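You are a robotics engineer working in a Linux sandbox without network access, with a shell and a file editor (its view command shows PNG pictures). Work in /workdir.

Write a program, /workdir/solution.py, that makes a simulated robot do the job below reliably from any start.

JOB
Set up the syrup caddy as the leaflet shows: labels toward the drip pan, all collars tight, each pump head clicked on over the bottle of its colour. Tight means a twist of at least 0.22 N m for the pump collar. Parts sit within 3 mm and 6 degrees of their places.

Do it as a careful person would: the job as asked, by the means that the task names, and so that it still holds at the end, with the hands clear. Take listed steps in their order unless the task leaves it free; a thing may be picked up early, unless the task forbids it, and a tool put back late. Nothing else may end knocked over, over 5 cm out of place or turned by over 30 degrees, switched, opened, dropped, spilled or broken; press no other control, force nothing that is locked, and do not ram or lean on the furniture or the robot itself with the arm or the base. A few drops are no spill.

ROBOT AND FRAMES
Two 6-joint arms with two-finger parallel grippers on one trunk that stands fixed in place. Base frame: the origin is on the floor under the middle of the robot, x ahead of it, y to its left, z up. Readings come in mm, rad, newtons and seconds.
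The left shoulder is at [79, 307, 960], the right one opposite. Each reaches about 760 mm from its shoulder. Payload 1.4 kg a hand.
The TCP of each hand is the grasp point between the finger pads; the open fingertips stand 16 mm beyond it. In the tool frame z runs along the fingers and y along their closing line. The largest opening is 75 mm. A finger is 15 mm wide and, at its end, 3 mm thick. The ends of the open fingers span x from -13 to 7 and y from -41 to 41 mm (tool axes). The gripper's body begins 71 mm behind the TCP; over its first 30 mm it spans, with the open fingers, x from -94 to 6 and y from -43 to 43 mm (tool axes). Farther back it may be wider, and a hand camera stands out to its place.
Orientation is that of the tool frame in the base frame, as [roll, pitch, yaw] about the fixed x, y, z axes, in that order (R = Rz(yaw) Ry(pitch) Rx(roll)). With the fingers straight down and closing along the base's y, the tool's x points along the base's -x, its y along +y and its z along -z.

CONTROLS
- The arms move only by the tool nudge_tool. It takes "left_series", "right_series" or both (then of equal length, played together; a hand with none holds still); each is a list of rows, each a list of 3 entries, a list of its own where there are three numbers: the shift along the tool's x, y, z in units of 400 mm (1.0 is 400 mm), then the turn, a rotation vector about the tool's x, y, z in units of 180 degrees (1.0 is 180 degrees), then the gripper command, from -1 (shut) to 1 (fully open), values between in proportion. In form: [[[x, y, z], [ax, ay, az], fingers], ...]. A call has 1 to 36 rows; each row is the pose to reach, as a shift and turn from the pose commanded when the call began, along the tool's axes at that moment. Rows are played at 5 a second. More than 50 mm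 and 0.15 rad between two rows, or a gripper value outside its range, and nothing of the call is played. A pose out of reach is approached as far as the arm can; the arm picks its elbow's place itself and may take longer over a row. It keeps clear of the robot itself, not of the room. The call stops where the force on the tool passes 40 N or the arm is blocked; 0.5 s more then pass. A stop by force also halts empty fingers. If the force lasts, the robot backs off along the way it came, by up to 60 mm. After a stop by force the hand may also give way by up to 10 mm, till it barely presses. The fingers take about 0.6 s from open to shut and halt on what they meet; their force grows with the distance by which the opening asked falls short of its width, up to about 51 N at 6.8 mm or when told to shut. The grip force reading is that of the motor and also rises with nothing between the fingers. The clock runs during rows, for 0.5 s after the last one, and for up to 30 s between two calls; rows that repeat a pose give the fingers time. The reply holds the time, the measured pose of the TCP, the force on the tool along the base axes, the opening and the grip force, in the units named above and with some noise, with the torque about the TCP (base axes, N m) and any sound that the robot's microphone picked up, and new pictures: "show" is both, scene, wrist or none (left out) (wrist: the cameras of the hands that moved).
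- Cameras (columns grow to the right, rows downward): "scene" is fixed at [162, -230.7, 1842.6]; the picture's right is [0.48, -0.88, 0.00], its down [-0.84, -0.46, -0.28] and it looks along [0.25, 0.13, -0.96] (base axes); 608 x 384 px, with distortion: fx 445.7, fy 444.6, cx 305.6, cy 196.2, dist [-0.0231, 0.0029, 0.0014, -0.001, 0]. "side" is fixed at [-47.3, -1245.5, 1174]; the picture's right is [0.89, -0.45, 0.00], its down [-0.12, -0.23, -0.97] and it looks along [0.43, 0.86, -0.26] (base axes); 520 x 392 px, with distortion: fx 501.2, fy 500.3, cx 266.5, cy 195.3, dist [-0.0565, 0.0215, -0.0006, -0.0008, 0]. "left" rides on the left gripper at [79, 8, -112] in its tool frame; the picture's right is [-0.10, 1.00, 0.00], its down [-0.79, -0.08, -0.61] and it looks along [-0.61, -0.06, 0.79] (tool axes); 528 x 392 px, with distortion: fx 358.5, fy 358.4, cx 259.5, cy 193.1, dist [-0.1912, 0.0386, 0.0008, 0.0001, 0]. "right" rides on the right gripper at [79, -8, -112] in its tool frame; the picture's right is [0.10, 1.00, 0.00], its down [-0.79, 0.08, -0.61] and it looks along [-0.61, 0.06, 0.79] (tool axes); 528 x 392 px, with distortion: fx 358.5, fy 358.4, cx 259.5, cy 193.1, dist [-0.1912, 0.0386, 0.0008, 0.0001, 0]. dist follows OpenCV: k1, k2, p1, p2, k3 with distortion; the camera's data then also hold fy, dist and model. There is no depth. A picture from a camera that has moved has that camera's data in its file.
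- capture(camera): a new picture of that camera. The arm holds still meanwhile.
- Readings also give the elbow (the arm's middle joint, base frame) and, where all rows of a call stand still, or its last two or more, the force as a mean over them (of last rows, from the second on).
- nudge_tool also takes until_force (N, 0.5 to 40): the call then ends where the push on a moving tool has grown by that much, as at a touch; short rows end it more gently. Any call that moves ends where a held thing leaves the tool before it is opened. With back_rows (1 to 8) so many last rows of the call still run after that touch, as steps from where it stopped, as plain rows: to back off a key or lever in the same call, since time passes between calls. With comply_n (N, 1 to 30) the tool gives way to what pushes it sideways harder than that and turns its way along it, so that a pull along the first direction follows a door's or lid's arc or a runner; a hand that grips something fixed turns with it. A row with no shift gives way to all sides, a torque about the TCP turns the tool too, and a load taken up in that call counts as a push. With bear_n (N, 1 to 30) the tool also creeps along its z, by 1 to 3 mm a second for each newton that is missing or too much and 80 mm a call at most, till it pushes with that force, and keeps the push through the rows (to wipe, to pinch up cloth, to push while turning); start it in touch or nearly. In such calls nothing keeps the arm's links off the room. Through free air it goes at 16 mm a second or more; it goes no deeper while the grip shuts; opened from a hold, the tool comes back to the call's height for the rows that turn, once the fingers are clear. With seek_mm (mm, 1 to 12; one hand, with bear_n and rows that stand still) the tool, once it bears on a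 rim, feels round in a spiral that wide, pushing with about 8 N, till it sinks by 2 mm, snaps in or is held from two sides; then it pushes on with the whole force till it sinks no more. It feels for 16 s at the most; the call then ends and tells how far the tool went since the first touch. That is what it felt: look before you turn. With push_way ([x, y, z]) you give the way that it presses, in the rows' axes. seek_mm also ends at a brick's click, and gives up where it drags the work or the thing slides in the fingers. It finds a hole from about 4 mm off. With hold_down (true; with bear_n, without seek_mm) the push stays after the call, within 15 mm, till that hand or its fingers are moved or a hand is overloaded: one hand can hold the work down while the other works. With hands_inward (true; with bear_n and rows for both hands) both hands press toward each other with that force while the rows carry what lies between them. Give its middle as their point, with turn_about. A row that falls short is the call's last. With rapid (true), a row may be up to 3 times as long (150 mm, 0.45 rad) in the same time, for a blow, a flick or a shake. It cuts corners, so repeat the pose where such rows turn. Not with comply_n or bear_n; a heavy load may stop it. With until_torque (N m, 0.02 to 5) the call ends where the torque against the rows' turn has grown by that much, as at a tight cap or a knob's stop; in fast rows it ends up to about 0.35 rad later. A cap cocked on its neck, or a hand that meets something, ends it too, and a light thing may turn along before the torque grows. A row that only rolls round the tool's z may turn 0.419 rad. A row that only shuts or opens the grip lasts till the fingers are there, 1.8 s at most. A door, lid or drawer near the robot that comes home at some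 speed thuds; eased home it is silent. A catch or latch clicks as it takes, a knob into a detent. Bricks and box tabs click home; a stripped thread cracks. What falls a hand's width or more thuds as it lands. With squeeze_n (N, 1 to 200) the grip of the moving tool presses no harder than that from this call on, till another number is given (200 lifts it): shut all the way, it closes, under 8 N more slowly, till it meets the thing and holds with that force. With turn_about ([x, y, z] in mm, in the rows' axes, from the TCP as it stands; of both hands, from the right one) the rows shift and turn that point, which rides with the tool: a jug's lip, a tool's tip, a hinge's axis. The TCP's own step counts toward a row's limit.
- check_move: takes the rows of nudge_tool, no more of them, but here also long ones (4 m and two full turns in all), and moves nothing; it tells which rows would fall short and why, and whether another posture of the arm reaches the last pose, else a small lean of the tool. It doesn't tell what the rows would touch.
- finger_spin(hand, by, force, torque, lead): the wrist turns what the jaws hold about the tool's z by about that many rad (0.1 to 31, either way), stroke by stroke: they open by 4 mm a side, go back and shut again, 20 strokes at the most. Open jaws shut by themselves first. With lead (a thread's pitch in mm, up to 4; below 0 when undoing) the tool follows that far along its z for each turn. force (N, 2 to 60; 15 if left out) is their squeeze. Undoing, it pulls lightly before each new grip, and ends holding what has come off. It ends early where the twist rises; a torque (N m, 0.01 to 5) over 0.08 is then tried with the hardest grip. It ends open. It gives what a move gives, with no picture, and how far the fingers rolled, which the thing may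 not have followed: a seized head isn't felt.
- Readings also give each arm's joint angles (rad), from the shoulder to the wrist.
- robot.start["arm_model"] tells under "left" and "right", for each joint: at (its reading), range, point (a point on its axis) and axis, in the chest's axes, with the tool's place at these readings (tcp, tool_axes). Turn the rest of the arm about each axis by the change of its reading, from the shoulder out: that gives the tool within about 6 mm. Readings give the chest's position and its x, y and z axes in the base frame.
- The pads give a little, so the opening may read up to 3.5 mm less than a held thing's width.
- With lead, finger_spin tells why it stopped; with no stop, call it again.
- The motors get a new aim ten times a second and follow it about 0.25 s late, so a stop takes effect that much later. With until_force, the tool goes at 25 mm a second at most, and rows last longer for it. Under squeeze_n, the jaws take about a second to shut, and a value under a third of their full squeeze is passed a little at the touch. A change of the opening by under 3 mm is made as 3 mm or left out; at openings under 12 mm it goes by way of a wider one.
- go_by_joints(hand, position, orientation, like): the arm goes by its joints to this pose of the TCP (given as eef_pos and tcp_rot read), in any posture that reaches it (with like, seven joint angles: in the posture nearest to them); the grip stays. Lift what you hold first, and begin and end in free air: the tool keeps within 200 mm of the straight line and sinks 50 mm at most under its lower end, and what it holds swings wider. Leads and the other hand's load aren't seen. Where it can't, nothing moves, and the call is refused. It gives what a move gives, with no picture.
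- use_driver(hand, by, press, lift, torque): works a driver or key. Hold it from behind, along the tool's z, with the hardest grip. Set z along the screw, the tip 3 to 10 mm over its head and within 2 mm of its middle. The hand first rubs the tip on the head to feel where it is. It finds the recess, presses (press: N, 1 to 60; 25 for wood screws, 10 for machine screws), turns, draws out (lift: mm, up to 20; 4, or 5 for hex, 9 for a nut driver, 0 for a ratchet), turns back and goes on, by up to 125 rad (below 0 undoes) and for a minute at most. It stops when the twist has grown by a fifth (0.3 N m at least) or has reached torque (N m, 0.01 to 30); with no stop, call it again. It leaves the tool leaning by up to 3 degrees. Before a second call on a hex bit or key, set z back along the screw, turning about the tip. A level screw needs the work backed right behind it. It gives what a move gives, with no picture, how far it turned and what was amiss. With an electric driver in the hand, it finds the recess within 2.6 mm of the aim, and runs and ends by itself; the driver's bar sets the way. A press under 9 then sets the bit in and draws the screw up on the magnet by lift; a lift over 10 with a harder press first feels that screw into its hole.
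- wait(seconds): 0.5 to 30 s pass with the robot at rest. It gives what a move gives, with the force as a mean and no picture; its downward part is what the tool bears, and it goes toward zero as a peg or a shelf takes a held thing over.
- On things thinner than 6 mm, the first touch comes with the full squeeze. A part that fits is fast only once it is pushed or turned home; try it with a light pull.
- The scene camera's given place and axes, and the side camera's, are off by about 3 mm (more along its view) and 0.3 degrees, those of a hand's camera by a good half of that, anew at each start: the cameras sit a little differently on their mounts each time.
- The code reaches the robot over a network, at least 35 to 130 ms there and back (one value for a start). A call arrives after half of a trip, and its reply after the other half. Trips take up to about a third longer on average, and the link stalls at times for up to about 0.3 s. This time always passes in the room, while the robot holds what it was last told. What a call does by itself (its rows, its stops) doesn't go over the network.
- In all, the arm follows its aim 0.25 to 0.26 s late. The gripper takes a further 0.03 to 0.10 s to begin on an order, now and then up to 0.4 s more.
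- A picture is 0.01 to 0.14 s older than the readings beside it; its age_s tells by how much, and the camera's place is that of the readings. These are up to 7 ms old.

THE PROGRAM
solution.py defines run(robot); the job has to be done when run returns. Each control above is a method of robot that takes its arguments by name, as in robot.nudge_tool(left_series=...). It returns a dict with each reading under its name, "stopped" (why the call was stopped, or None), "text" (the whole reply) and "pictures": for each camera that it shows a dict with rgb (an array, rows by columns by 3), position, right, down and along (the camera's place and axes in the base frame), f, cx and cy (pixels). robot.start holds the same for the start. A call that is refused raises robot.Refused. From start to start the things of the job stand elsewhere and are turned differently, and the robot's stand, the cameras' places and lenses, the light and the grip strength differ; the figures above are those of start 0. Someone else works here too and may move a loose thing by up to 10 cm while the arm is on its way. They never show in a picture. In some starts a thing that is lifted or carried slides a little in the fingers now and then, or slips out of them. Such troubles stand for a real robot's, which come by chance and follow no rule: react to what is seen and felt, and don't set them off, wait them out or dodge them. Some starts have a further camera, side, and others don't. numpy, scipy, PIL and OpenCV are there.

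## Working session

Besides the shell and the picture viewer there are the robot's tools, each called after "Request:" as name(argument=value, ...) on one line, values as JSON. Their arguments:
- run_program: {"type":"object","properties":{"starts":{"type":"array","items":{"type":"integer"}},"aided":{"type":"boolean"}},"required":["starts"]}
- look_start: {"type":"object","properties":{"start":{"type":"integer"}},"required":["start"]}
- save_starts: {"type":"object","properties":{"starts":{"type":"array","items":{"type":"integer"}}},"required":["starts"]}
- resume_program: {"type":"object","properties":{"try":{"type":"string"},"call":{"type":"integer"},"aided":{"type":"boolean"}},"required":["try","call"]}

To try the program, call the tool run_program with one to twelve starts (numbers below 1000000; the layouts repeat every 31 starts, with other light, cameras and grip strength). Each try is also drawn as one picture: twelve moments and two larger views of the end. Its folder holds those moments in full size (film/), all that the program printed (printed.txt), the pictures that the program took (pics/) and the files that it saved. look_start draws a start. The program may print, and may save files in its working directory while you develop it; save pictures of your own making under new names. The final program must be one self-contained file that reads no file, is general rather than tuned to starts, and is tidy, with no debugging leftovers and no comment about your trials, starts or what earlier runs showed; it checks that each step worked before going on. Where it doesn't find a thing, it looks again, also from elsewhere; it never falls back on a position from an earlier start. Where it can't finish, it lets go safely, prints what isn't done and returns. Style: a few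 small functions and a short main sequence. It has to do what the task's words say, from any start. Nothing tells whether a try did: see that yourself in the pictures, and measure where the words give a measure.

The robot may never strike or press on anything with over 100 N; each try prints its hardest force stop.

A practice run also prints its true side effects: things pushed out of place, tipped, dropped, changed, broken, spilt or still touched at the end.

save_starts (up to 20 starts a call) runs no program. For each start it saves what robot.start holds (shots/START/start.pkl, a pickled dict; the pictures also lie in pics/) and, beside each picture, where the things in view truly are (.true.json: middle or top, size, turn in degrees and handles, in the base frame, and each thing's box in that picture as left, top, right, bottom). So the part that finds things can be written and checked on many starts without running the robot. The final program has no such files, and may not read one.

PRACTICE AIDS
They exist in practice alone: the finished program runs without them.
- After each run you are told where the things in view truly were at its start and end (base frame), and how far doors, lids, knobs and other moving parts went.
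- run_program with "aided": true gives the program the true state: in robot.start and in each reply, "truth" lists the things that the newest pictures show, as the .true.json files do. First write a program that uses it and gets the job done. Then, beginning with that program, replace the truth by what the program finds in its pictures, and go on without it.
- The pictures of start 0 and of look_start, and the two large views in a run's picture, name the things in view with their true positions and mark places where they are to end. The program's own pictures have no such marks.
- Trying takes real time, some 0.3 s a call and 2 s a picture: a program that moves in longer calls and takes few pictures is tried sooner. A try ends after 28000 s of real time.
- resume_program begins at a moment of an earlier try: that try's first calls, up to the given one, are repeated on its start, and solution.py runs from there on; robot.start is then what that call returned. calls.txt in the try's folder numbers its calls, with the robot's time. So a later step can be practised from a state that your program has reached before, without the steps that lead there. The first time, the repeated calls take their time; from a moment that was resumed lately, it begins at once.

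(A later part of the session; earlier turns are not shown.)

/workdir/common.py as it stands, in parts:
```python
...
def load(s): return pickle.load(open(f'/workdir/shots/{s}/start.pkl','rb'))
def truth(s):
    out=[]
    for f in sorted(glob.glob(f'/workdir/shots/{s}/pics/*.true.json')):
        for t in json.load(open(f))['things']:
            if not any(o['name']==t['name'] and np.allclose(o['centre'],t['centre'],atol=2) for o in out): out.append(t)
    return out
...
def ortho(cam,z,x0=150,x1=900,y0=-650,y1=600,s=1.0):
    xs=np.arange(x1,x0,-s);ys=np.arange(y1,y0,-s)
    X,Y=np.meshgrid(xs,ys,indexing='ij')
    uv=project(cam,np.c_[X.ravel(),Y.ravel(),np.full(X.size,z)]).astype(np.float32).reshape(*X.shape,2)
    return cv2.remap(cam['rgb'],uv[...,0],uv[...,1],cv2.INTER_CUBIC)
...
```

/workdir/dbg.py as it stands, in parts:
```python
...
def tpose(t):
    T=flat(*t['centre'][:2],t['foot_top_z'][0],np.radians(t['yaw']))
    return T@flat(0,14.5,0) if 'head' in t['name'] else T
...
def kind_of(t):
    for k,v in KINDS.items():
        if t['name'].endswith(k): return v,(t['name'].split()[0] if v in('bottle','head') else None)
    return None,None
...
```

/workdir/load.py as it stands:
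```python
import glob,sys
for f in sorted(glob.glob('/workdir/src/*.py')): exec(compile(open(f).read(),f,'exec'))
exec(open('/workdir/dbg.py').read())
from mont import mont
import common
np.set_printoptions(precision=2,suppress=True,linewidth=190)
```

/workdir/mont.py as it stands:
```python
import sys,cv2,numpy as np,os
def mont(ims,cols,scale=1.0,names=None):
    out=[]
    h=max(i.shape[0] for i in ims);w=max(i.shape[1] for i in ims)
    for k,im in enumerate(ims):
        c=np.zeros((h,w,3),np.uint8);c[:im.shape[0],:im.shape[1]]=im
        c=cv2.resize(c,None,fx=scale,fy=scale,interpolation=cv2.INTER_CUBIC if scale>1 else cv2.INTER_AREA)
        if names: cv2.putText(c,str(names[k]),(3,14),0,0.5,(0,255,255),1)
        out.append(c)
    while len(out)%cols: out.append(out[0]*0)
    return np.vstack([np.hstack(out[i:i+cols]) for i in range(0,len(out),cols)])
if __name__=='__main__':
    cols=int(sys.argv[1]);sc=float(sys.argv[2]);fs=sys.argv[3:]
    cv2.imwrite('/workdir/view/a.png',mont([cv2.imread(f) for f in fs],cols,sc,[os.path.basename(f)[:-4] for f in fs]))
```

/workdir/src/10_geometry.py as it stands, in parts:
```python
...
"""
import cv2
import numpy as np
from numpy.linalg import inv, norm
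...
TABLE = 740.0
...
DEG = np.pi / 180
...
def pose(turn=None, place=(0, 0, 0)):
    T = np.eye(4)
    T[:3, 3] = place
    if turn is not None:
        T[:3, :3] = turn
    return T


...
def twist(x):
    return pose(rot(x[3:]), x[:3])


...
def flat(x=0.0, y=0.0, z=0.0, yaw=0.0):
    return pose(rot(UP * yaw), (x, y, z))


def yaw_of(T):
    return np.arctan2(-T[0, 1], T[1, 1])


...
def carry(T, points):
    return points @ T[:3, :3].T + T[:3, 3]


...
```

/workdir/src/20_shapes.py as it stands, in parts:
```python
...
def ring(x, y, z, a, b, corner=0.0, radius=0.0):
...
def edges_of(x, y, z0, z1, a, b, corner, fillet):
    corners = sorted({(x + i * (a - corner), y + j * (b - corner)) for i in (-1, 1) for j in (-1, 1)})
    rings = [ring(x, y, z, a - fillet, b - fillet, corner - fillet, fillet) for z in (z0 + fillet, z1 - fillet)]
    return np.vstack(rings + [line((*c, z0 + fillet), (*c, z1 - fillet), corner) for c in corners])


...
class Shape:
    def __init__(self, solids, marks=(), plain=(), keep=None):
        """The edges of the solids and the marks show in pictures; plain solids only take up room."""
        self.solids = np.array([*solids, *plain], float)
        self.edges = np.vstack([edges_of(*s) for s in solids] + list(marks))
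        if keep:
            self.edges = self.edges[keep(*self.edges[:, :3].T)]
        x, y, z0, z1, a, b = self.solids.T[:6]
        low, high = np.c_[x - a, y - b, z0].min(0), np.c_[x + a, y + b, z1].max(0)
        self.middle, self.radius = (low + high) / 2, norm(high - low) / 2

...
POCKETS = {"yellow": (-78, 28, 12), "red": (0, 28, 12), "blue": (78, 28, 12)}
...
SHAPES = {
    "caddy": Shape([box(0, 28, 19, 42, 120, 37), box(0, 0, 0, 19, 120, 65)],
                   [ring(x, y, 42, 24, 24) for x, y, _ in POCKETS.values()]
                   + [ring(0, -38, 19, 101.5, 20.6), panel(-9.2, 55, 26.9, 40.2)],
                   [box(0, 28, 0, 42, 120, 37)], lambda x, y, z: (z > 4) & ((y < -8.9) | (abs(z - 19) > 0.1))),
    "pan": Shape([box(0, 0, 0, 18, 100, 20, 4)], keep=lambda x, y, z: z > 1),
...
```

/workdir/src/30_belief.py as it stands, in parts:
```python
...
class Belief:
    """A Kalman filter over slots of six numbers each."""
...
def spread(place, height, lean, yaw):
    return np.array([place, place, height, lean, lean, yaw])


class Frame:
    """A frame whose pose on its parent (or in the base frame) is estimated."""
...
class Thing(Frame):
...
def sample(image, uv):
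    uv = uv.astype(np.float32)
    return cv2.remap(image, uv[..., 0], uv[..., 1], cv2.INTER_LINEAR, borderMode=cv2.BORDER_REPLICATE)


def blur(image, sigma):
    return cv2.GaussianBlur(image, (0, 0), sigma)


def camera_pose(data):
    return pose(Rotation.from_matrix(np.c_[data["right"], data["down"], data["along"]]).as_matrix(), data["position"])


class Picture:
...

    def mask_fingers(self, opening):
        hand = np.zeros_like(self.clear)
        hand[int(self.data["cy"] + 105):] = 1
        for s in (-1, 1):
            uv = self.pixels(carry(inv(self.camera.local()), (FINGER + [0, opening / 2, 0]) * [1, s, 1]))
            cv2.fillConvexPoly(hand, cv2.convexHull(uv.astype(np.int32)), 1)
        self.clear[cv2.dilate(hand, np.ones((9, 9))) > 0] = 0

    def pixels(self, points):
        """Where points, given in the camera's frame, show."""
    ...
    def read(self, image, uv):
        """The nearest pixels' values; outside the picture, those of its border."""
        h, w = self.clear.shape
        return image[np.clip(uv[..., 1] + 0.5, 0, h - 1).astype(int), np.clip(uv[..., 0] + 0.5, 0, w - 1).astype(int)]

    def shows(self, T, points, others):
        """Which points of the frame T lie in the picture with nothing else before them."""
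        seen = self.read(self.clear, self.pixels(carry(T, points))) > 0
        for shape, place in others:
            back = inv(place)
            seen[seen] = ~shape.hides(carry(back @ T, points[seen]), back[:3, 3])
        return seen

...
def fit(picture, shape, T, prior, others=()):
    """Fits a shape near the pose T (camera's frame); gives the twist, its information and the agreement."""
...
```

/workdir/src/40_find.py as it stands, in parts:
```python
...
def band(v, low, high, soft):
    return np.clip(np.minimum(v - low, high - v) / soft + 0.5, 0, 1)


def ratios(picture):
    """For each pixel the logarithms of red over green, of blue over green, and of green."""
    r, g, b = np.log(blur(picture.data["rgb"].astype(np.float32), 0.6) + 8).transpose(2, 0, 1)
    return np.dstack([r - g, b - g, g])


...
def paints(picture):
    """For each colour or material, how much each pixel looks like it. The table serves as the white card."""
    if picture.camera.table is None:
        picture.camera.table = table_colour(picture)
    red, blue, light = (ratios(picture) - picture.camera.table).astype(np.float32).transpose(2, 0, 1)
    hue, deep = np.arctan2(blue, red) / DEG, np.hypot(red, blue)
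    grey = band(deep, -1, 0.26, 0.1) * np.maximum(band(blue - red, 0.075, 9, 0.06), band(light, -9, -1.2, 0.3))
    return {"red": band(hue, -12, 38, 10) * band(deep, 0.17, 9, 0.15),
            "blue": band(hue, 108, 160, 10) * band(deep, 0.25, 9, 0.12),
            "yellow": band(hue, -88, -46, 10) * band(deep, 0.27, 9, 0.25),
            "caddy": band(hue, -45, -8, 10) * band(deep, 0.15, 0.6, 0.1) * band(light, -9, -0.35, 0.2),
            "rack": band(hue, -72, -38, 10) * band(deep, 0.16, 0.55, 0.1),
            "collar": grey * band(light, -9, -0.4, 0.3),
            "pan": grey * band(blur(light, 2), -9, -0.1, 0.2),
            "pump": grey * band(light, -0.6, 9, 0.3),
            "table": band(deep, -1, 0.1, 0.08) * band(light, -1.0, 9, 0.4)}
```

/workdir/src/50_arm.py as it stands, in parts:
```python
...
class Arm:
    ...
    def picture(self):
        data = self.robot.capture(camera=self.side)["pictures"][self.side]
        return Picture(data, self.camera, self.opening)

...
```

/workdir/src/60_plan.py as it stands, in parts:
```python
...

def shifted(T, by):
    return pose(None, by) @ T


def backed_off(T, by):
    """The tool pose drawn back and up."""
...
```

View /workdir/view/a.png

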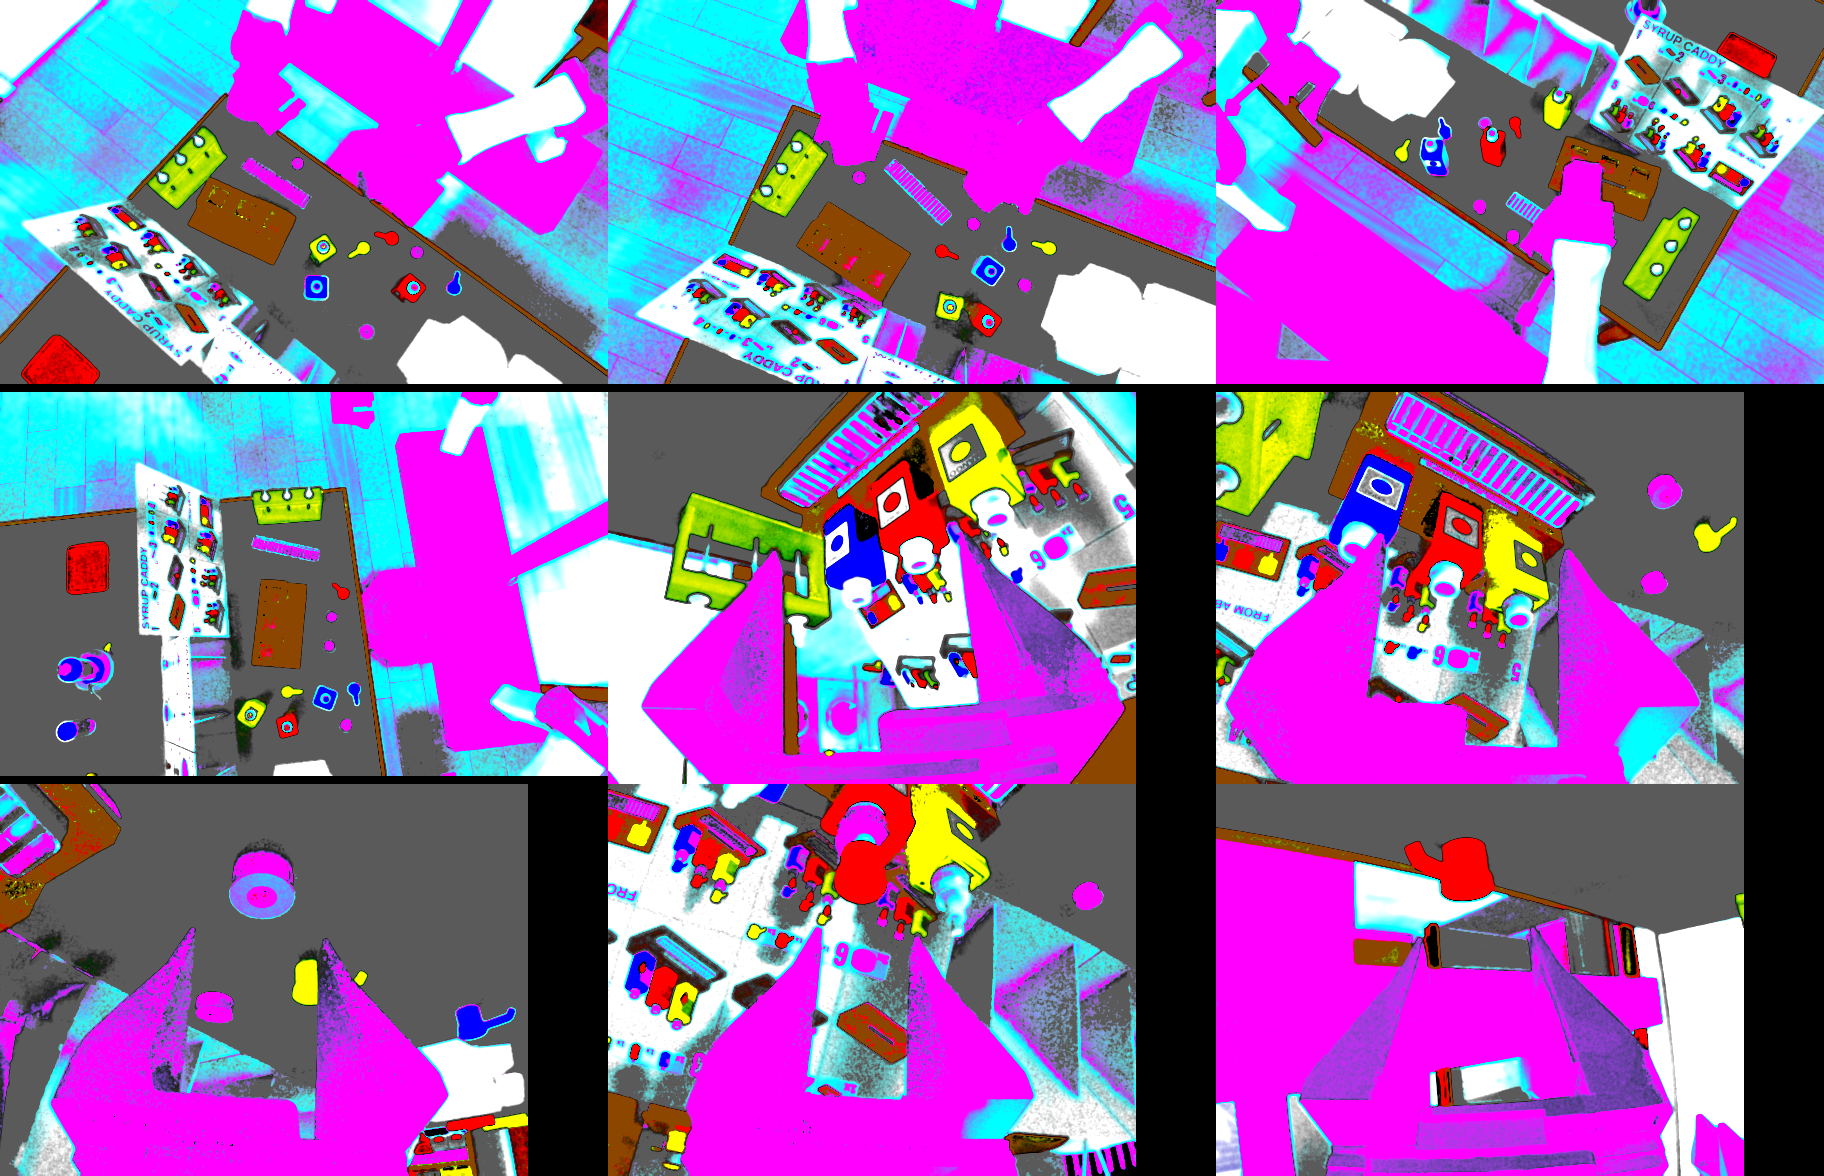

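```bash
cd /workdir && python3 - <<'E'
s=open('src/20_shapes.py').read()
s=s.replace('''        x, y, z0, z1, a, b = self.solids.T[:6]
''','''        self.hulls = [edges_of(*s[:7], 0)[::3, :3] for s in self.solids]
        x, y, z0, z1, a, b = self.solids.T[:6]
''')
s=s.replace('''        self.hulls = [edges_of(*s[:7], 0)[::3, :3] for s in self.solids]
''','''        self.hulls = [np.vstack([ring(x, y, z, a, b, corner)[::3, :3] for z in (z0, z1)])
                      for x, y, z0, z1, a, b, corner, _ in self.solids]
''')
open('src/20_shapes.py','w').write(s)
s=open('src/40_find.py').read()
s=s.replace('''            "collar": grey * band(light, -9, -0.4, 0.3),
            "pan": grey * band(blur(light, 2), -9, -0.1, 0.2),
''','''            "collar": grey * band(light, -9, -0.1, 0.3),
            "pan": grey * band(blur(light, 2), -9, 0.1, 0.2),
''')
s=s.replace('band(deep, -1, 0.1, 0.08) * band(light, -1.0, 9, 0.4)','band(deep, -1, 0.1, 0.08) * band(light, -1.2, 9, 0.4)')
s+='''YAWS = {"caddy": range(0, 180, 6), "rack": range(0, 180, 6), "pan": range(0, 180, 6), "bottle": range(0, 90, 15),
        "head": range(0, 360, 15), "collar": (0,), "pump": (0,)}


def silhouette(size, polygons):
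    mask = np.zeros(size, np.uint8)
    for points in polygons:
        cv2.fillConvexPoly(mask, cv2.convexHull(np.clip(points * 16, -1e5, 1e5).astype(np.int32)), 1, shift=4)
    return mask


def evidence(picture, thing, others):
    """How much each pixel looks like the thing and like its surroundings; a half where something else shows."""
    back = inv(picture.camera.pose())
    polygons = [picture.pixels(carry(back @ t.pose(), hull)) for t in others for hull in t.shape.hulls]
    free = picture.clear > cv2.dilate(silhouette(picture.clear.shape, polygons), np.ones((3, 3)))
    paint, table = picture.paints[thing.colour or thing.kind], picture.paints["table"]
    return np.where(free[..., None], np.dstack([paint, (1 - paint + table) / 2]), 0.5).astype(np.float32)


def match(picture, shown, shape, poses, half, cell):
    """Slides the shape's silhouettes at some poses over the table, by up to half (x, y). Gives scores and poses."""
    eye, middle = picture.camera.pose()[:3, 3], carry(poses[0], shape.middle)
    pad = int((1.6 * shape.radius + 20) / cell)
    nx, ny = (int(h / cell) + pad for h in half)
    shifts = np.stack(np.meshgrid(np.arange(-nx, nx + 1), np.arange(-ny, ny + 1), [0]), -1)[:, :, 0] * cell
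    plan = sample(shown, picture.pixels(carry(inv(picture.camera.pose()), middle + shifts)))
    scores = []
    for T in poses:
        rays = [carry(T, hull) - eye for hull in shape.hulls]
        shadows = [eye + ray * (middle[2] - eye[2]) / np.minimum(ray[:, 2:], -1) - middle for ray in rays]
        body = silhouette((2 * pad + 1,) * 2, [shadow[:, :2] / cell + pad for shadow in shadows])
        halo = cv2.dilate(body, cv2.getStructuringElement(cv2.MORPH_ELLIPSE, (int(9 / cell) * 2 + 1,) * 2)) - body
        scores.append(sum(cv2.matchTemplate(plan[..., k].copy(), (m / max(m.sum(), 1)).astype(np.float32), cv2.TM_CCORR)
                          for k, m in enumerate((body, halo))) - 1)
    best, which, found = np.max(scores, 0), np.argmax(scores, 0), []
    shifts = shifts[pad:-pad, pad:-pad]
    while len(found) < 4 and best.max() > -1:
        k = np.unravel_index(best.argmax(), best.shape)
        found.append((best[k], shifted(poses[which[k]], shifts[k])))
        best[norm(shifts - shifts[k], axis=2) < shape.radius] = -1
    return found


def find(picture, thing, others, centre, half):
    """The likeliest pose of a thing that stands on the table about a centre, and a score up to 2 for it."""
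    shown, shape, back = evidence(picture, thing, others), thing.shape, inv(picture.camera.pose())
    hiding, found = [(t.shape, back @ t.pose()) for t in others], [(0, None)]

    def turned(place):
        return [flat(*place, TABLE, yaw * DEG) for yaw in YAWS[thing.kind]]

    for score, T in match(picture, shown, shape, turned(centre), half, 4):
        if score < 0.15:
            break
        score, T = match(picture, shown, shape, turned(T[:2, 3]), (20, 20), 3 if shape.radius > 100 else 1.5)[0]
        for T in (T, T @ flat(yaw=np.pi))[:1 + (thing.kind == "caddy")]:
            fitted = fit(picture, shape, back @ T, np.diag(spread(2.5, 0.2, 0.002, 0.07) ** 2), hiding)
            if fitted:
                T = T @ twist(fitted[0])
                found.append((score + fitted[3], flat(*T[:2, 3], TABLE, yaw_of(T)), score))
    return max(found, key=lambda v: v[0])


'''
open('src/40_find.py','w').write(s)
s=open('src/60_plan.py').read()
blk='''def shifted(T, by):
    return pose(None, by) @ T


'''
s=s.replace(blk,'')
open('src/60_plan.py','w').write(s)
s=open('src/10_geometry.py').read()
s=s.replace('def yaw_of(T):',blk+'def yaw_of(T):')
open('src/10_geometry.py','w').write(s)
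s=open('src/30_belief.py').read()
s=s.replace('''    def mask_fingers(self, opening):''','''    @cached_property
    def paints(self):
        return paints(self)

    def mask_fingers(self, opening):''')
open('src/30_belief.py','w').write(s)
s=open('src/10_geometry.py').read()
s=s.replace('import cv2\n','from functools import cached_property\n\nimport cv2\n')
open('src/10_geometry.py','w').write(s)
E
cat > t29.py <<'E'
from load import *
import time
SYM=dict(caddy=360,rack=180,pan=180,bottle=90,head=360,collar=1)
for s in range(int(sys.argv[1]),40,2):
    t0=time.time();d=common.load(s)['pictures']['scene'];B=Belief();cam=Frame(B,camera_pose(d),spread(3,4,.005,.005));pic=Picture(d,cam)
    tr=[t for t in common.truth(s) if 'size' in t and kind_of(t)[0]];got=[];out=[]
    for k,col in [('caddy',None),('rack',None),('pan',None)]+[(k,c) for k in('bottle','head') for c in POCKETS]+[('collar',None)]*3:
        t=Thing(B,k,col,np.eye(4),np.ones(6));far=got[0].pose()[0,3]+130 if got else 700
        r=find(pic,t,got,((150+far)/2,0),((far-150)/2,600))
        if r[1] is None: out.append('%s:none'%k[:3]);continue
        T=r[1];c=[tpose(x) for x in tr if kind_of(x)==(k,col)]
        if not c: out.append('%s:%.2f?'%(k[:3],r[0]))
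        else:
            P=min(c,key=lambda P:norm(P[:2,3]-T[:2,3]));e=norm(P[:2,3]-T[:2,3]);a=((np.degrees(yaw_of(T)-yaw_of(P))/SYM[k]+.5)%1-.5)*SYM[k]
            out.append('%.1f/%.1f'%(r[2],r[0]-r[2])+('' if e<14 and abs(a)<12 else '[%s %s %d %d]'%(k,col,e,a)))
        if r[0]>.7: t.guess=T;got.append(t)
    print(s,*out,'%.1fs'%(time.time()-t0),flush=True)
E
export OMP_NUM_THREADS=1; (python3 t29.py 0 > /tmp/a0 & python3 t29.py 1 > /tmp/a1; wait); cat /tmp/a0 /tmp/a1 | sort -n
```

```text
0 0.6/0.7 rac:1.15? 0.7/0.5 0.4/0.7 0.6/0.7 0.6/0.7 0.6/0.5 0.8/0.7 0.7/0.7 0.7/0.8 0.6/0.9 0.6/0.8 2.1s
1 0.8/0.7 0.6/0.5 0.7/0.6 0.4/0.7 0.5/0.7 0.6/0.7 0.7/0.7 0.7/0.8 0.7/0.7 0.7/0.8 0.5/0.8 0.5/0.8 2.2s
2 0.7/0.7 rac:0.59? 0.6/0.2 0.2/0.3[bottle yellow 278 -36] 0.5/0.7 0.5/0.8 0.6/0.6 0.7/0.5 0.7/0.7 0.5/0.3[collar None 200 0] 0.5/0.1[collar None 496 0] 0.5/0.1[collar None 496 0] 2.0s
3 0.5/0.7[caddy None 14 0] 0.7/0.6 0.9/0.5 0.3/0.6 0.3/0.6[bottle red 314 36] 0.5/0.6[bottle blue 14 -6] 0.3/0.3 0.8/0.8[head red 14 0] 0.7/0.5[head blue 16 -1] 0.7/0.8[collar None 15 0] 0.6/0.8 0.6/0.7[collar None 15 0] 2.1s
4 0.4/0.1[caddy None 63 98] rac:none 0.7/0.4 0.4/0.6 0.3/0.5[bottle red 141 -10] 0.2/0.2[bottle blue 500 -40] 0.6/0.6 0.8/0.6 0.7/0.7 0.6/0.8 0.5/0.8 0.5/0.8 1.7s
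5 0.7/0.8 0.7/0.5 0.9/0.5 0.4/0.9 0.3/0.9[bottle red 87 29] 0.5/0.8 0.7/0.7 0.8/0.8 0.7/0.8 0.6/0.8 0.6/0.8 0.6/0.8 2.0s
6 0.6/0.7 rac:0.58? 0.6/0.2 0.3/0.8 0.6/0.8 0.6/0.7 0.7/0.7 0.7/0.6 0.7/0.6 0.6/0.8 0.5/0.8 0.6/0.3[collar None 71 0] 2.1s
7 0.8/0.8 0.6/0.4 0.4/0.4[pan None 442 -7] 0.4/0.8 0.5/0.8 0.5/0.7 0.8/0.7 0.8/0.8 0.8/0.8 0.6/0.9 0.6/0.8 0.6/0.7 2.2s
8 cad:none 0.7/0.6 0.3/0.4[pan None 659 -19] 0.4/0.5 0.4/0.6[bottle red 11 14] 0.5/0.7 0.7/0.5 0.8/0.6 0.7/0.7 0.8/0.8 0.7/0.8 0.7/0.4[collar None 68 0] 1.9s
9 0.8/0.7[caddy None 15 0] 0.6/0.3[rack None 14 0] 0.6/0.2[pan None 16 -2] 0.4/0.8 0.5/0.7[bottle red 14 0] 0.6/0.7 0.7/0.7[head yellow 16 5] 0.5/0.2[head red 15 165] 0.7/0.7[head blue 16 2] 0.6/0.8[collar None 15 0] 0.6/0.8[collar None 15 0] 0.5/0.7[collar None 15 0] 2.2s
10 0.7/0.7 rac:1.17? 0.8/0.6 0.4/0.6 0.6/0.7 0.5/0.7 0.7/0.6 0.8/0.7 0.8/0.7 0.7/0.8 0.6/0.8 0.6/0.9 2.1s
11 0.5/0.4 0.7/0.5 0.4/0.5[pan None 276 -89] 0.5/0.7 0.5/0.6 0.4/0.6 0.7/0.5 0.7/0.7 0.7/0.7 0.6/0.8 0.7/0.8 0.5/0.8 2.0s
12 0.5/0.7 0.5/0.5 0.6/0.6 0.6/0.8 0.5/0.7[bottle red 11 13] 0.5/0.8 0.7/0.6 0.8/0.8 0.8/0.8 0.6/0.7 0.6/0.7 0.6/0.6 2.0s
13 0.4/0.0[caddy None 60 -81] rac:none 0.5/0.3[pan None 419 6] 0.4/0.7 0.3/0.8[bottle red 249 38] 0.3/0.4[bottle blue 218 14] 0.7/0.7 0.3/0.5[head red 386 -103] 0.3/0.3[head blue 396 175] 0.7/0.8 0.7/0.8 0.5/0.3[collar None 372 0] 1.5s
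14 0.3/0.5 rac:1.27? 0.4/0.4[pan None 390 -88] 0.5/0.8 0.6/0.7 0.5/0.6 0.7/0.4 0.8/0.6 0.7/0.6 0.6/0.8 0.5/0.7 0.4/0.4[collar None 189 0] 2.0s
15 0.5/0.7 rac:1.15? 0.8/0.5 0.5/0.7 0.6/0.7 0.6/0.7 0.7/0.6 0.8/0.7 0.7/0.7 0.8/0.8 0.8/0.8 0.7/0.8 2.0s
16 0.3/0.0[caddy None 49 -93] rac:0.65? 0.7/0.5 0.3/0.3[bottle yellow 224 43] 0.6/0.7 0.5/0.7 0.2/0.1[head yellow 140 78] 0.7/0.7 0.7/0.6 0.6/0.8 0.6/0.8 0.5/0.8 1.6s
17 0.2/0.7 0.5/0.3 0.8/0.7 0.5/0.4 0.6/0.5 0.5/0.6 0.7/0.5 0.8/0.6 0.7/0.7 0.7/0.8 0.6/0.7 0.6/0.8 1.9s
18 0.9/0.8 0.7/0.4 0.9/0.4 0.3/0.7 0.6/0.7 0.4/0.7 0.7/0.7 0.8/0.7 0.7/0.7 0.6/0.8 0.6/0.8 0.6/0.6 2.0s
19 0.7/0.8 rac:1.12? 0.8/0.6 0.4/0.8 0.5/0.8 0.6/0.7 0.7/0.6 0.7/0.7 0.7/0.7 0.6/0.8 0.6/0.8 0.5/0.8 1.9s
20 0.7/0.7 0.7/0.4 0.7/0.7 0.3/0.6 0.5/0.7[bottle red 5 -13] 0.6/0.8 0.7/0.8 0.7/0.6 0.7/0.7 0.5/0.3[collar None 327 0] 0.6/0.3[collar None 336 0] 0.5/0.2[collar None 339 0] 2.1s
21 0.2/0.3 0.6/0.5 0.4/0.4[pan None 208 33] 0.5/0.7 0.6/0.7 0.4/0.7 0.6/0.6 0.8/0.7 0.8/0.8 0.7/0.8 0.6/0.8 0.6/0.7 1.8s
22 0.5/0.5 0.7/0.5 0.6/0.3 0.4/0.6 0.6/0.6 0.6/0.7 0.3/0.1[head yellow 183 -116] 0.7/0.6 0.7/0.6 0.7/0.8 0.7/0.8 0.7/0.8 2.0s
23 0.8/0.8 0.6/0.4 0.8/0.5 0.4/0.8 0.5/0.8 0.4/0.7 0.7/0.7 0.8/0.8 0.8/0.7 0.6/0.8 0.5/0.8 0.5/0.8 2.1s
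24 0.7/0.7 rac:1.19? 0.3/0.4[pan None 762 -85] 0.3/0.7 0.6/0.7 0.6/0.8 0.7/0.7 0.7/0.7 0.7/0.6 0.7/0.8 0.5/0.8 0.5/0.7 2.2s
25 0.6/0.7 0.6/0.5 0.9/0.7 0.5/0.6 0.6/0.7 0.5/0.7 0.7/0.5 0.8/0.6 0.7/0.7 0.6/0.9 0.7/0.8 0.6/0.8 2.2s
26 0.8/0.8 0.7/0.4 0.8/0.5 0.3/0.8 0.5/0.8 0.6/0.7 0.7/0.8 0.7/0.7 0.7/0.7 0.6/0.7 0.5/0.8 0.5/0.8 2.2s
27 0.6/0.7 0.7/0.5 0.8/0.1 0.3/0.3[bottle yellow 425 -10] 0.6/0.6 0.5/0.7 0.7/0.5 0.8/0.8 0.7/0.6 0.7/0.8 0.6/0.3[collar None 107 0] 0.4/0.5[collar None 122 0] 2.1s
28 cad:none 0.7/0.5 0.6/0.3[pan None 29 0] 0.4/0.7 0.6/0.7 0.5/0.7 0.7/0.5 0.8/0.7 0.7/0.7 0.7/0.8 0.7/0.8 0.7/0.7 1.8s
29 0.9/0.7 0.8/0.5 0.8/0.5 0.6/0.7 0.5/0.7 0.4/0.7 0.8/0.7 0.8/0.6 0.8/0.8 0.7/0.7 0.6/0.8 0.6/0.8 2.3s
30 0.5/0.7 rac:0.34? 0.4/0.3[pan None 83 0] 0.2/0.2[bottle yellow 406 -19] 0.3/0.8 0.3/0.7 0.4/0.8 0.5/0.8 0.6/0.8 0.6/0.3[collar None 487 0] 0.5/0.3[collar None 411 0] 0.4/0.3[collar None 338 0] 1.5s
31 0.4/0.2[caddy None 22 10] rac:0.88? 0.5/0.4[pan None 502 -6] 0.4/0.7 0.6/0.7 0.6/0.7 0.7/0.6 0.8/0.7 0.7/0.7 0.7/0.8 0.6/0.5 0.6/0.4[collar None 222 0] 2.0s
32 0.8/0.7 0.6/0.5 0.8/0.7 0.4/0.7 0.5/0.7 0.6/0.7 0.7/0.7 0.7/0.8 0.7/0.7 0.6/0.8 0.5/0.8 0.3/0.8 2.2s
33 0.8/0.8 rac:1.17? 0.7/0.4 0.3/0.8 0.6/0.8 0.4/0.8 0.7/0.6 0.8/0.6 0.7/0.8 0.6/0.9 0.6/0.8 0.6/0.8 2.2s
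34 0.6/0.7 0.7/0.5 0.9/0.5 0.3/0.6 0.3/0.6[bottle red 327 35] 0.5/0.6 0.3/0.2[head yellow 521 -164] 0.8/0.7 0.7/0.5 0.6/0.8 0.6/0.8 0.6/0.7 2.1s
35 0.4/-0.0[caddy None 62 -95] rac:0.12? 0.7/0.3 0.4/0.6 0.3/0.5[bottle red 145 -10] 0.2/0.1[bottle blue 595 20] 0.7/0.5 0.7/0.7 0.6/0.7 0.8/0.8 0.7/0.8 0.6/0.8 1.8s
36 0.4/0.2[caddy None 32 -4] 0.7/0.5 0.4/0.4[pan None 121 22] 0.2/0.5[bottle yellow 11 -24] 0.4/0.6 0.5/0.6 0.6/0.4 0.8/0.7 0.7/0.6 0.7/0.8 0.7/0.8 0.6/0.3[collar None 287 0] 1.9s
37 0.7/0.7 0.2/0.6[rack None 210 -89] 0.9/0.4 0.4/0.8 0.4/0.8 0.6/0.8 0.7/0.7 0.7/0.6 0.8/0.8 0.5/0.3[collar None 290 0] 0.6/0.2[collar None 212 0] 0.5/0.2[collar None 121 0] 2.0s
38 0.3/0.4 0.8/0.4 0.8/0.6 0.5/0.8 0.5/0.6 0.6/0.7 0.7/0.4 0.8/0.7 0.7/0.7 0.7/0.6 0.5/0.6 0.5/0.1[collar None 198 0] 2.0s
39 0.3/0.2[caddy None 37 -8] 0.5/0.6 0.4/0.4[pan None 337 69] 0.3/0.5 0.4/0.7 0.4/0.6 0.7/0.5 0.7/0.7 0.3/0.6[head blue 216 4] 0.7/0.8 0.5/0.8 0.6/0.3[collar None 245 0] 1.8s
```

```bash
cd /workdir && python3 - <<'E'
s=open('src/40_find.py').read()
s=s.replace('''; a half where something else shows."""''',''', where nothing else shows."""''')
s=s.replace("np.dstack([paint, (1 - paint + table) / 2]), 0.5)","np.dstack([paint, (1 - paint + table) / 2]), [0.3, 0.7])")
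s=s.replace('''        body = silhouette((2 * pad + 1,) * 2, [shadow[:, :2] / cell + pad for shadow in shadows])
''','''        polygons = [shadow[:, :2] / cell + pad for shadow in shadows]
        body = silhouette((2 * pad + 1,) * 2, polygons)
''')
s=s.replace('''        scores.append(sum(''','''        if shape is SHAPES["bottle"]:
            body &= 1 - silhouette(body.shape, polygons[1:])
        scores.append(sum(''')
s=s.replace("            if fitted:\n","            if fitted and score > 0.3:\n")
open('src/40_find.py','w').write(s)
s=open('t29.py').read()
s=s.replace("if r[0]>.7:","if r[0]>.9:").replace("e<14 and","e<18 and")
s=s.replace("        else:\n            P=","        elif r[0]<.9: out.append('(%s %.1f/%.1f)'%(k[:3],r[2],r[0]-r[2]))\n        else:\n            P=")
open('t29.py','w').write(s)
E
export OMP_NUM_THREADS=1; (python3 t29.py 0 > /tmp/a0 & python3 t29.py 1 > /tmp/a1; wait); cat /tmp/a0 /tmp/a1 | sort -n | grep -E "\[|\(|none" | sed -E 's/ [01]\.[0-9]\/[01]\.[0-9]( |$)/ + /g; s/ [01]\.[0-9]\/[01]\.[0-9]( |$)/ + /g'
```

```text
2 + rac:0.59? (pan 0.6/0.2) + + + + + + (col 0.6/0.2) (col 0.6/0.2) (col 0.6/0.2) 1.5s
3 + + + + (bot 0.3/0.2) + (hea 0.3/0.3) + + + + + 1.8s
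4 (cad 0.4/0.1) rac:none + + (bot 0.3/0.1) bot:none + + + + + + 1.2s
6 + rac:0.58? (pan 0.6/0.2) + + + + + + + + 0.6/0.3[collar None 166 0] 1.6s
7 + + (pan 0.4/0.4) + + + + + + + + + 1.6s
8 cad:none + (pan 0.4/0.4) + + + + + + + + 0.7/0.4[collar None 68 0] 1.6s
9 + + (pan 0.6/0.2) + + + + (hea 0.5/0.2) + + + + 1.7s
11 + + (pan 0.4/0.5) + + + + + + + + + 1.5s
13 (cad 0.4/0.0) rac:none (pan 0.5/0.3) + bot:none bot:none + hea:none + + + + 1.2s
14 (cad 0.3/0.5) rac:1.26? (pan 0.4/0.4) bot:none + + + + + + + + 1.5s
16 cad:none rac:0.65? + bot:none + + hea:none + + + + + 1.3s
17 cad:none (rac 0.5/0.3) + bot:none bot:none + + + + + + + 1.7s
20 + + + + + + + + + (col 0.5/0.3) (col 0.5/0.3) (col 0.5/0.3) 1.9s
21 cad:none + (pan 0.4/0.4) + + + + + + + + + 1.6s
22 + + + + + + hea:none + + + + + 1.7s
24 + rac:1.19? (pan 0.3/0.4) + + + + + + + + + 2.0s
27 + + + bot:none + + + + + + 0.6/0.3[collar None 107 0] (col 0.4/0.3) 1.7s
28 cad:none + 0.6/0.3[pan None 29 0] + + + + + + + + + 1.5s
30 + rac:0.36? (pan 0.4/0.3) + + + + + + (col 0.6/0.3) (col 0.6/0.3) (col 0.6/0.3) 1.3s
31 (cad 0.4/0.2) rac:0.88? (pan 0.5/0.4) + + + + + + + + 0.7/0.3[collar None 222 0] 1.8s
34 + + + + bot:none + hea:none + + + + + 1.7s
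35 (cad 0.4/-0.0) rac:none + + (bot 0.3/0.1) bot:none + + + + + + 1.4s
36 (cad 0.4/0.2) + (pan 0.4/0.4) bot:none + + + + + + + 0.6/0.3[collar None 287 0] 1.6s
37 + (rac 0.4/0.3) + + + + + + + (col 0.5/0.3) (col 0.5/0.3) (col 0.5/0.3) 1.9s
38 (cad 0.3/0.4) + + + + + + + + + + (col 0.4/0.3) 1.6s
39 (cad 0.3/0.2) + (pan 0.4/0.4) (bot 0.4/0.5) + + + + (hea 0.5/0.2) + + 0.6/0.3[collar None 245 0] 1.6s
```

```bash
cd /workdir && python3 -c "
from load import *
S=(2,6,9,17,21,27,36,37,38)
ims=[common.ortho(common.load(s)['pictures']['scene'],750,200,720,-560,520,2.0)[...,::-1] for s in S]
cv2.imwrite('view/a.png',mont(ims,3,1,S))"
```

```text
(no output)
```

View /workdir/view/a.png

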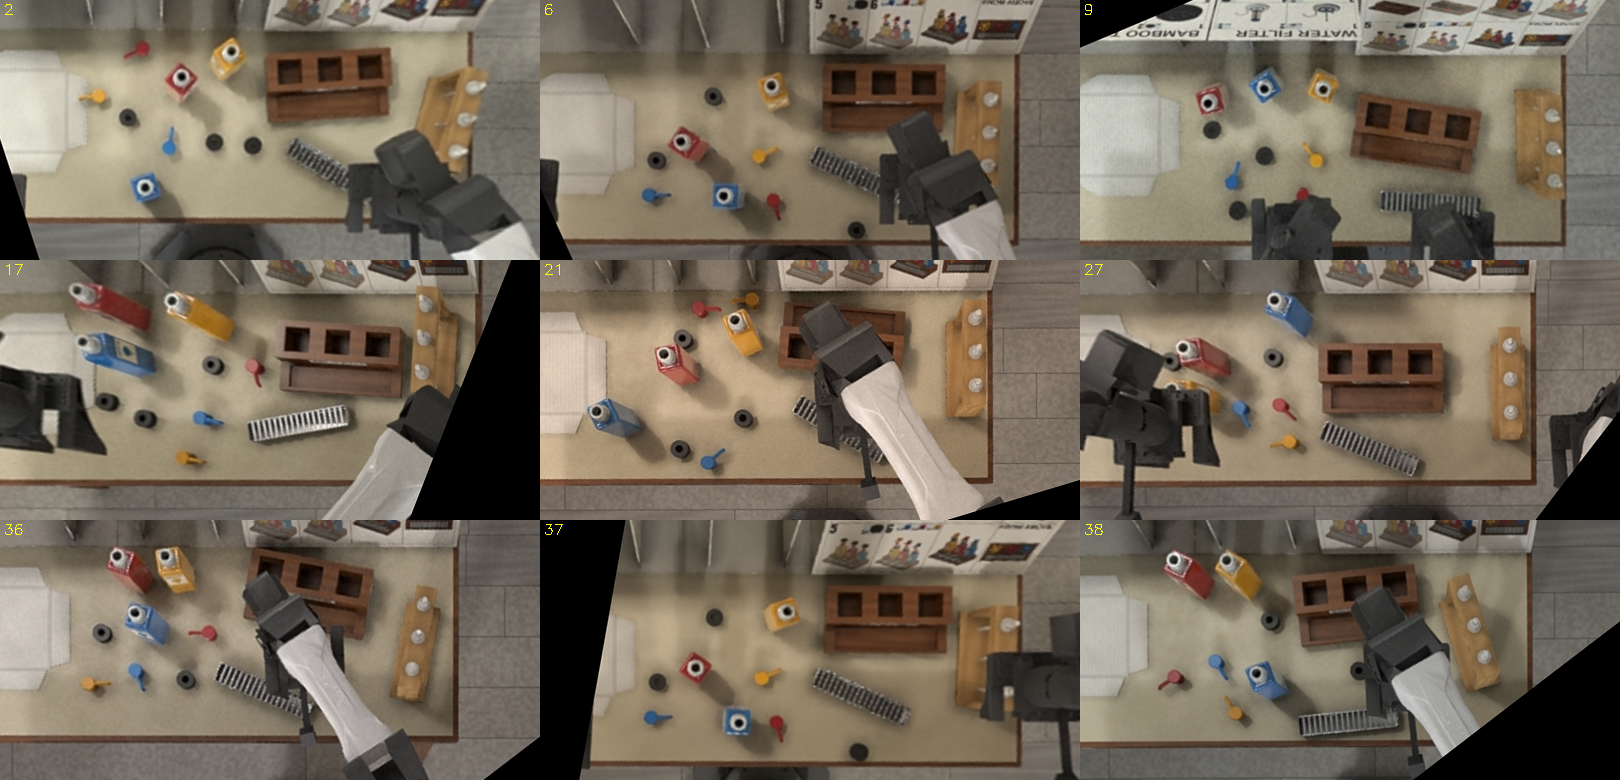

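```bash
cd /workdir && cat > t30.py <<'E'
from load import *
for s,k in ((2,'collar'),(37,'collar'),(6,'collar'),(20,'collar'),(30,'collar'),(32,'collar'),(17,'caddy'),(17,'collar'),(12,'caddy'),(27,'pan'),(6,'pan')):
    d=common.load(s)['pictures']['scene'];B=Belief();cam=Frame(B,camera_pose(d),np.ones(6));pic=Picture(d,cam);pic.paints
    R=ratios(pic)-cam.table;out=[]
    for t in common.truth(s):
        if 'size' in t and kind_of(t)[0]==k:
            P={'collar':[[x,y,15] for x in(-9,0,9) for y in(-9,0,9)],'caddy':[[x,y,z] for x in(-110,-39,39,110) for y,z in((28,42),(58,42),(-38,12),(-3,42))],'pan':[[x,0,18] for x in range(-90,90,7)]}[k]
            uv=pic.pixels(carry(inv(cam.pose())@tpose(t),np.array(P,float)));out.append((np.median(pic.read(R,uv),0),pic.read(pic.paints[k],uv).mean().round(2),pic.read(pic.paints['table'],uv).mean().round(2)))
    print(s,k,cam.table,*out)
E
python3 t30.py | sed 's/array//g; s/dtype=float32//g; s/np.float32//g'
```

```text
2 collar [ 0.05 -0.16  5.21] (([-0.  ,  0.06, -0.97], ), (0.55), (0.7)) (([-0.01,  0.03, -0.83], ), (0.3), (0.75)) (([-0.01,  0.03, -1.17], ), (0.38), (0.63))
37 collar [ 0.11 -0.22  5.  ] (([-0.  ,  0.04, -0.99], ), (0.43), (0.68)) (([-0.02,  0.04, -0.99], ), (0.39), (0.8)) (([-0.01,  0.07, -1.29], ), (0.59), (0.36))
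6 collar [ 0.1  -0.19  4.94] (([-0.  ,  0.07, -0.74], ), (0.48), (0.61)) (([-0.02,  0.06, -0.76], ), (0.51), (0.63)) (([ 0.01,  0.01, -1.27], ), (0.53), (0.36))
20 collar [ 0.11 -0.22  5.1 ] (([-0.01,  0.08, -1.01], ), (0.6), (0.71)) (([-0.02,  0.07, -1.1 ], ), (0.62), (0.61)) (([-0.01,  0.08, -1.09], ), (0.62), (0.6))
30 collar [ 0.06 -0.09  5.11] (([ 0.02, -0.02, -1.32], ), (0.69), (0.28)) (([-0.  , -0.01, -1.31], ), (0.63), (0.3)) (([ 0.01, -0.06, -1.12], ), (0.39), (0.55))
32 collar [ 0.11 -0.22  5.14] (([-0.03,  0.11, -1.12], ), (0.94), (0.22)) (([-0.04,  0.08, -0.99], ), (0.8), (0.54)) (([-0.01,  0.06, -1.34], ), (0.92), (0.12))
17 caddy [ 0.07 -0.17  5.06] (([ 0.18, -0.01, -0.46], ), (0.38), (0.12))
17 collar [ 0.07 -0.17  5.06] (([-0.03,  0.11, -0.86], ), (0.92), (0.32)) (([-0.02,  0.1 , -0.92], ), (0.91), (0.33)) (([-0.02,  0.11, -0.47], ), (1.0), (0.24))
12 caddy [ 0.08 -0.18  5.04] (([ 0.3 , -0.16, -0.7 ], ), (0.94), (0.0))
27 pan [ 0.1  -0.18  5.04] (([-0.04,  0.12, -0.49], ), (1.0), (0.16))
6 pan [ 0.1  -0.19  4.94] (([-0.04,  0.13, -0.73], ), (1.0), (0.13))
```

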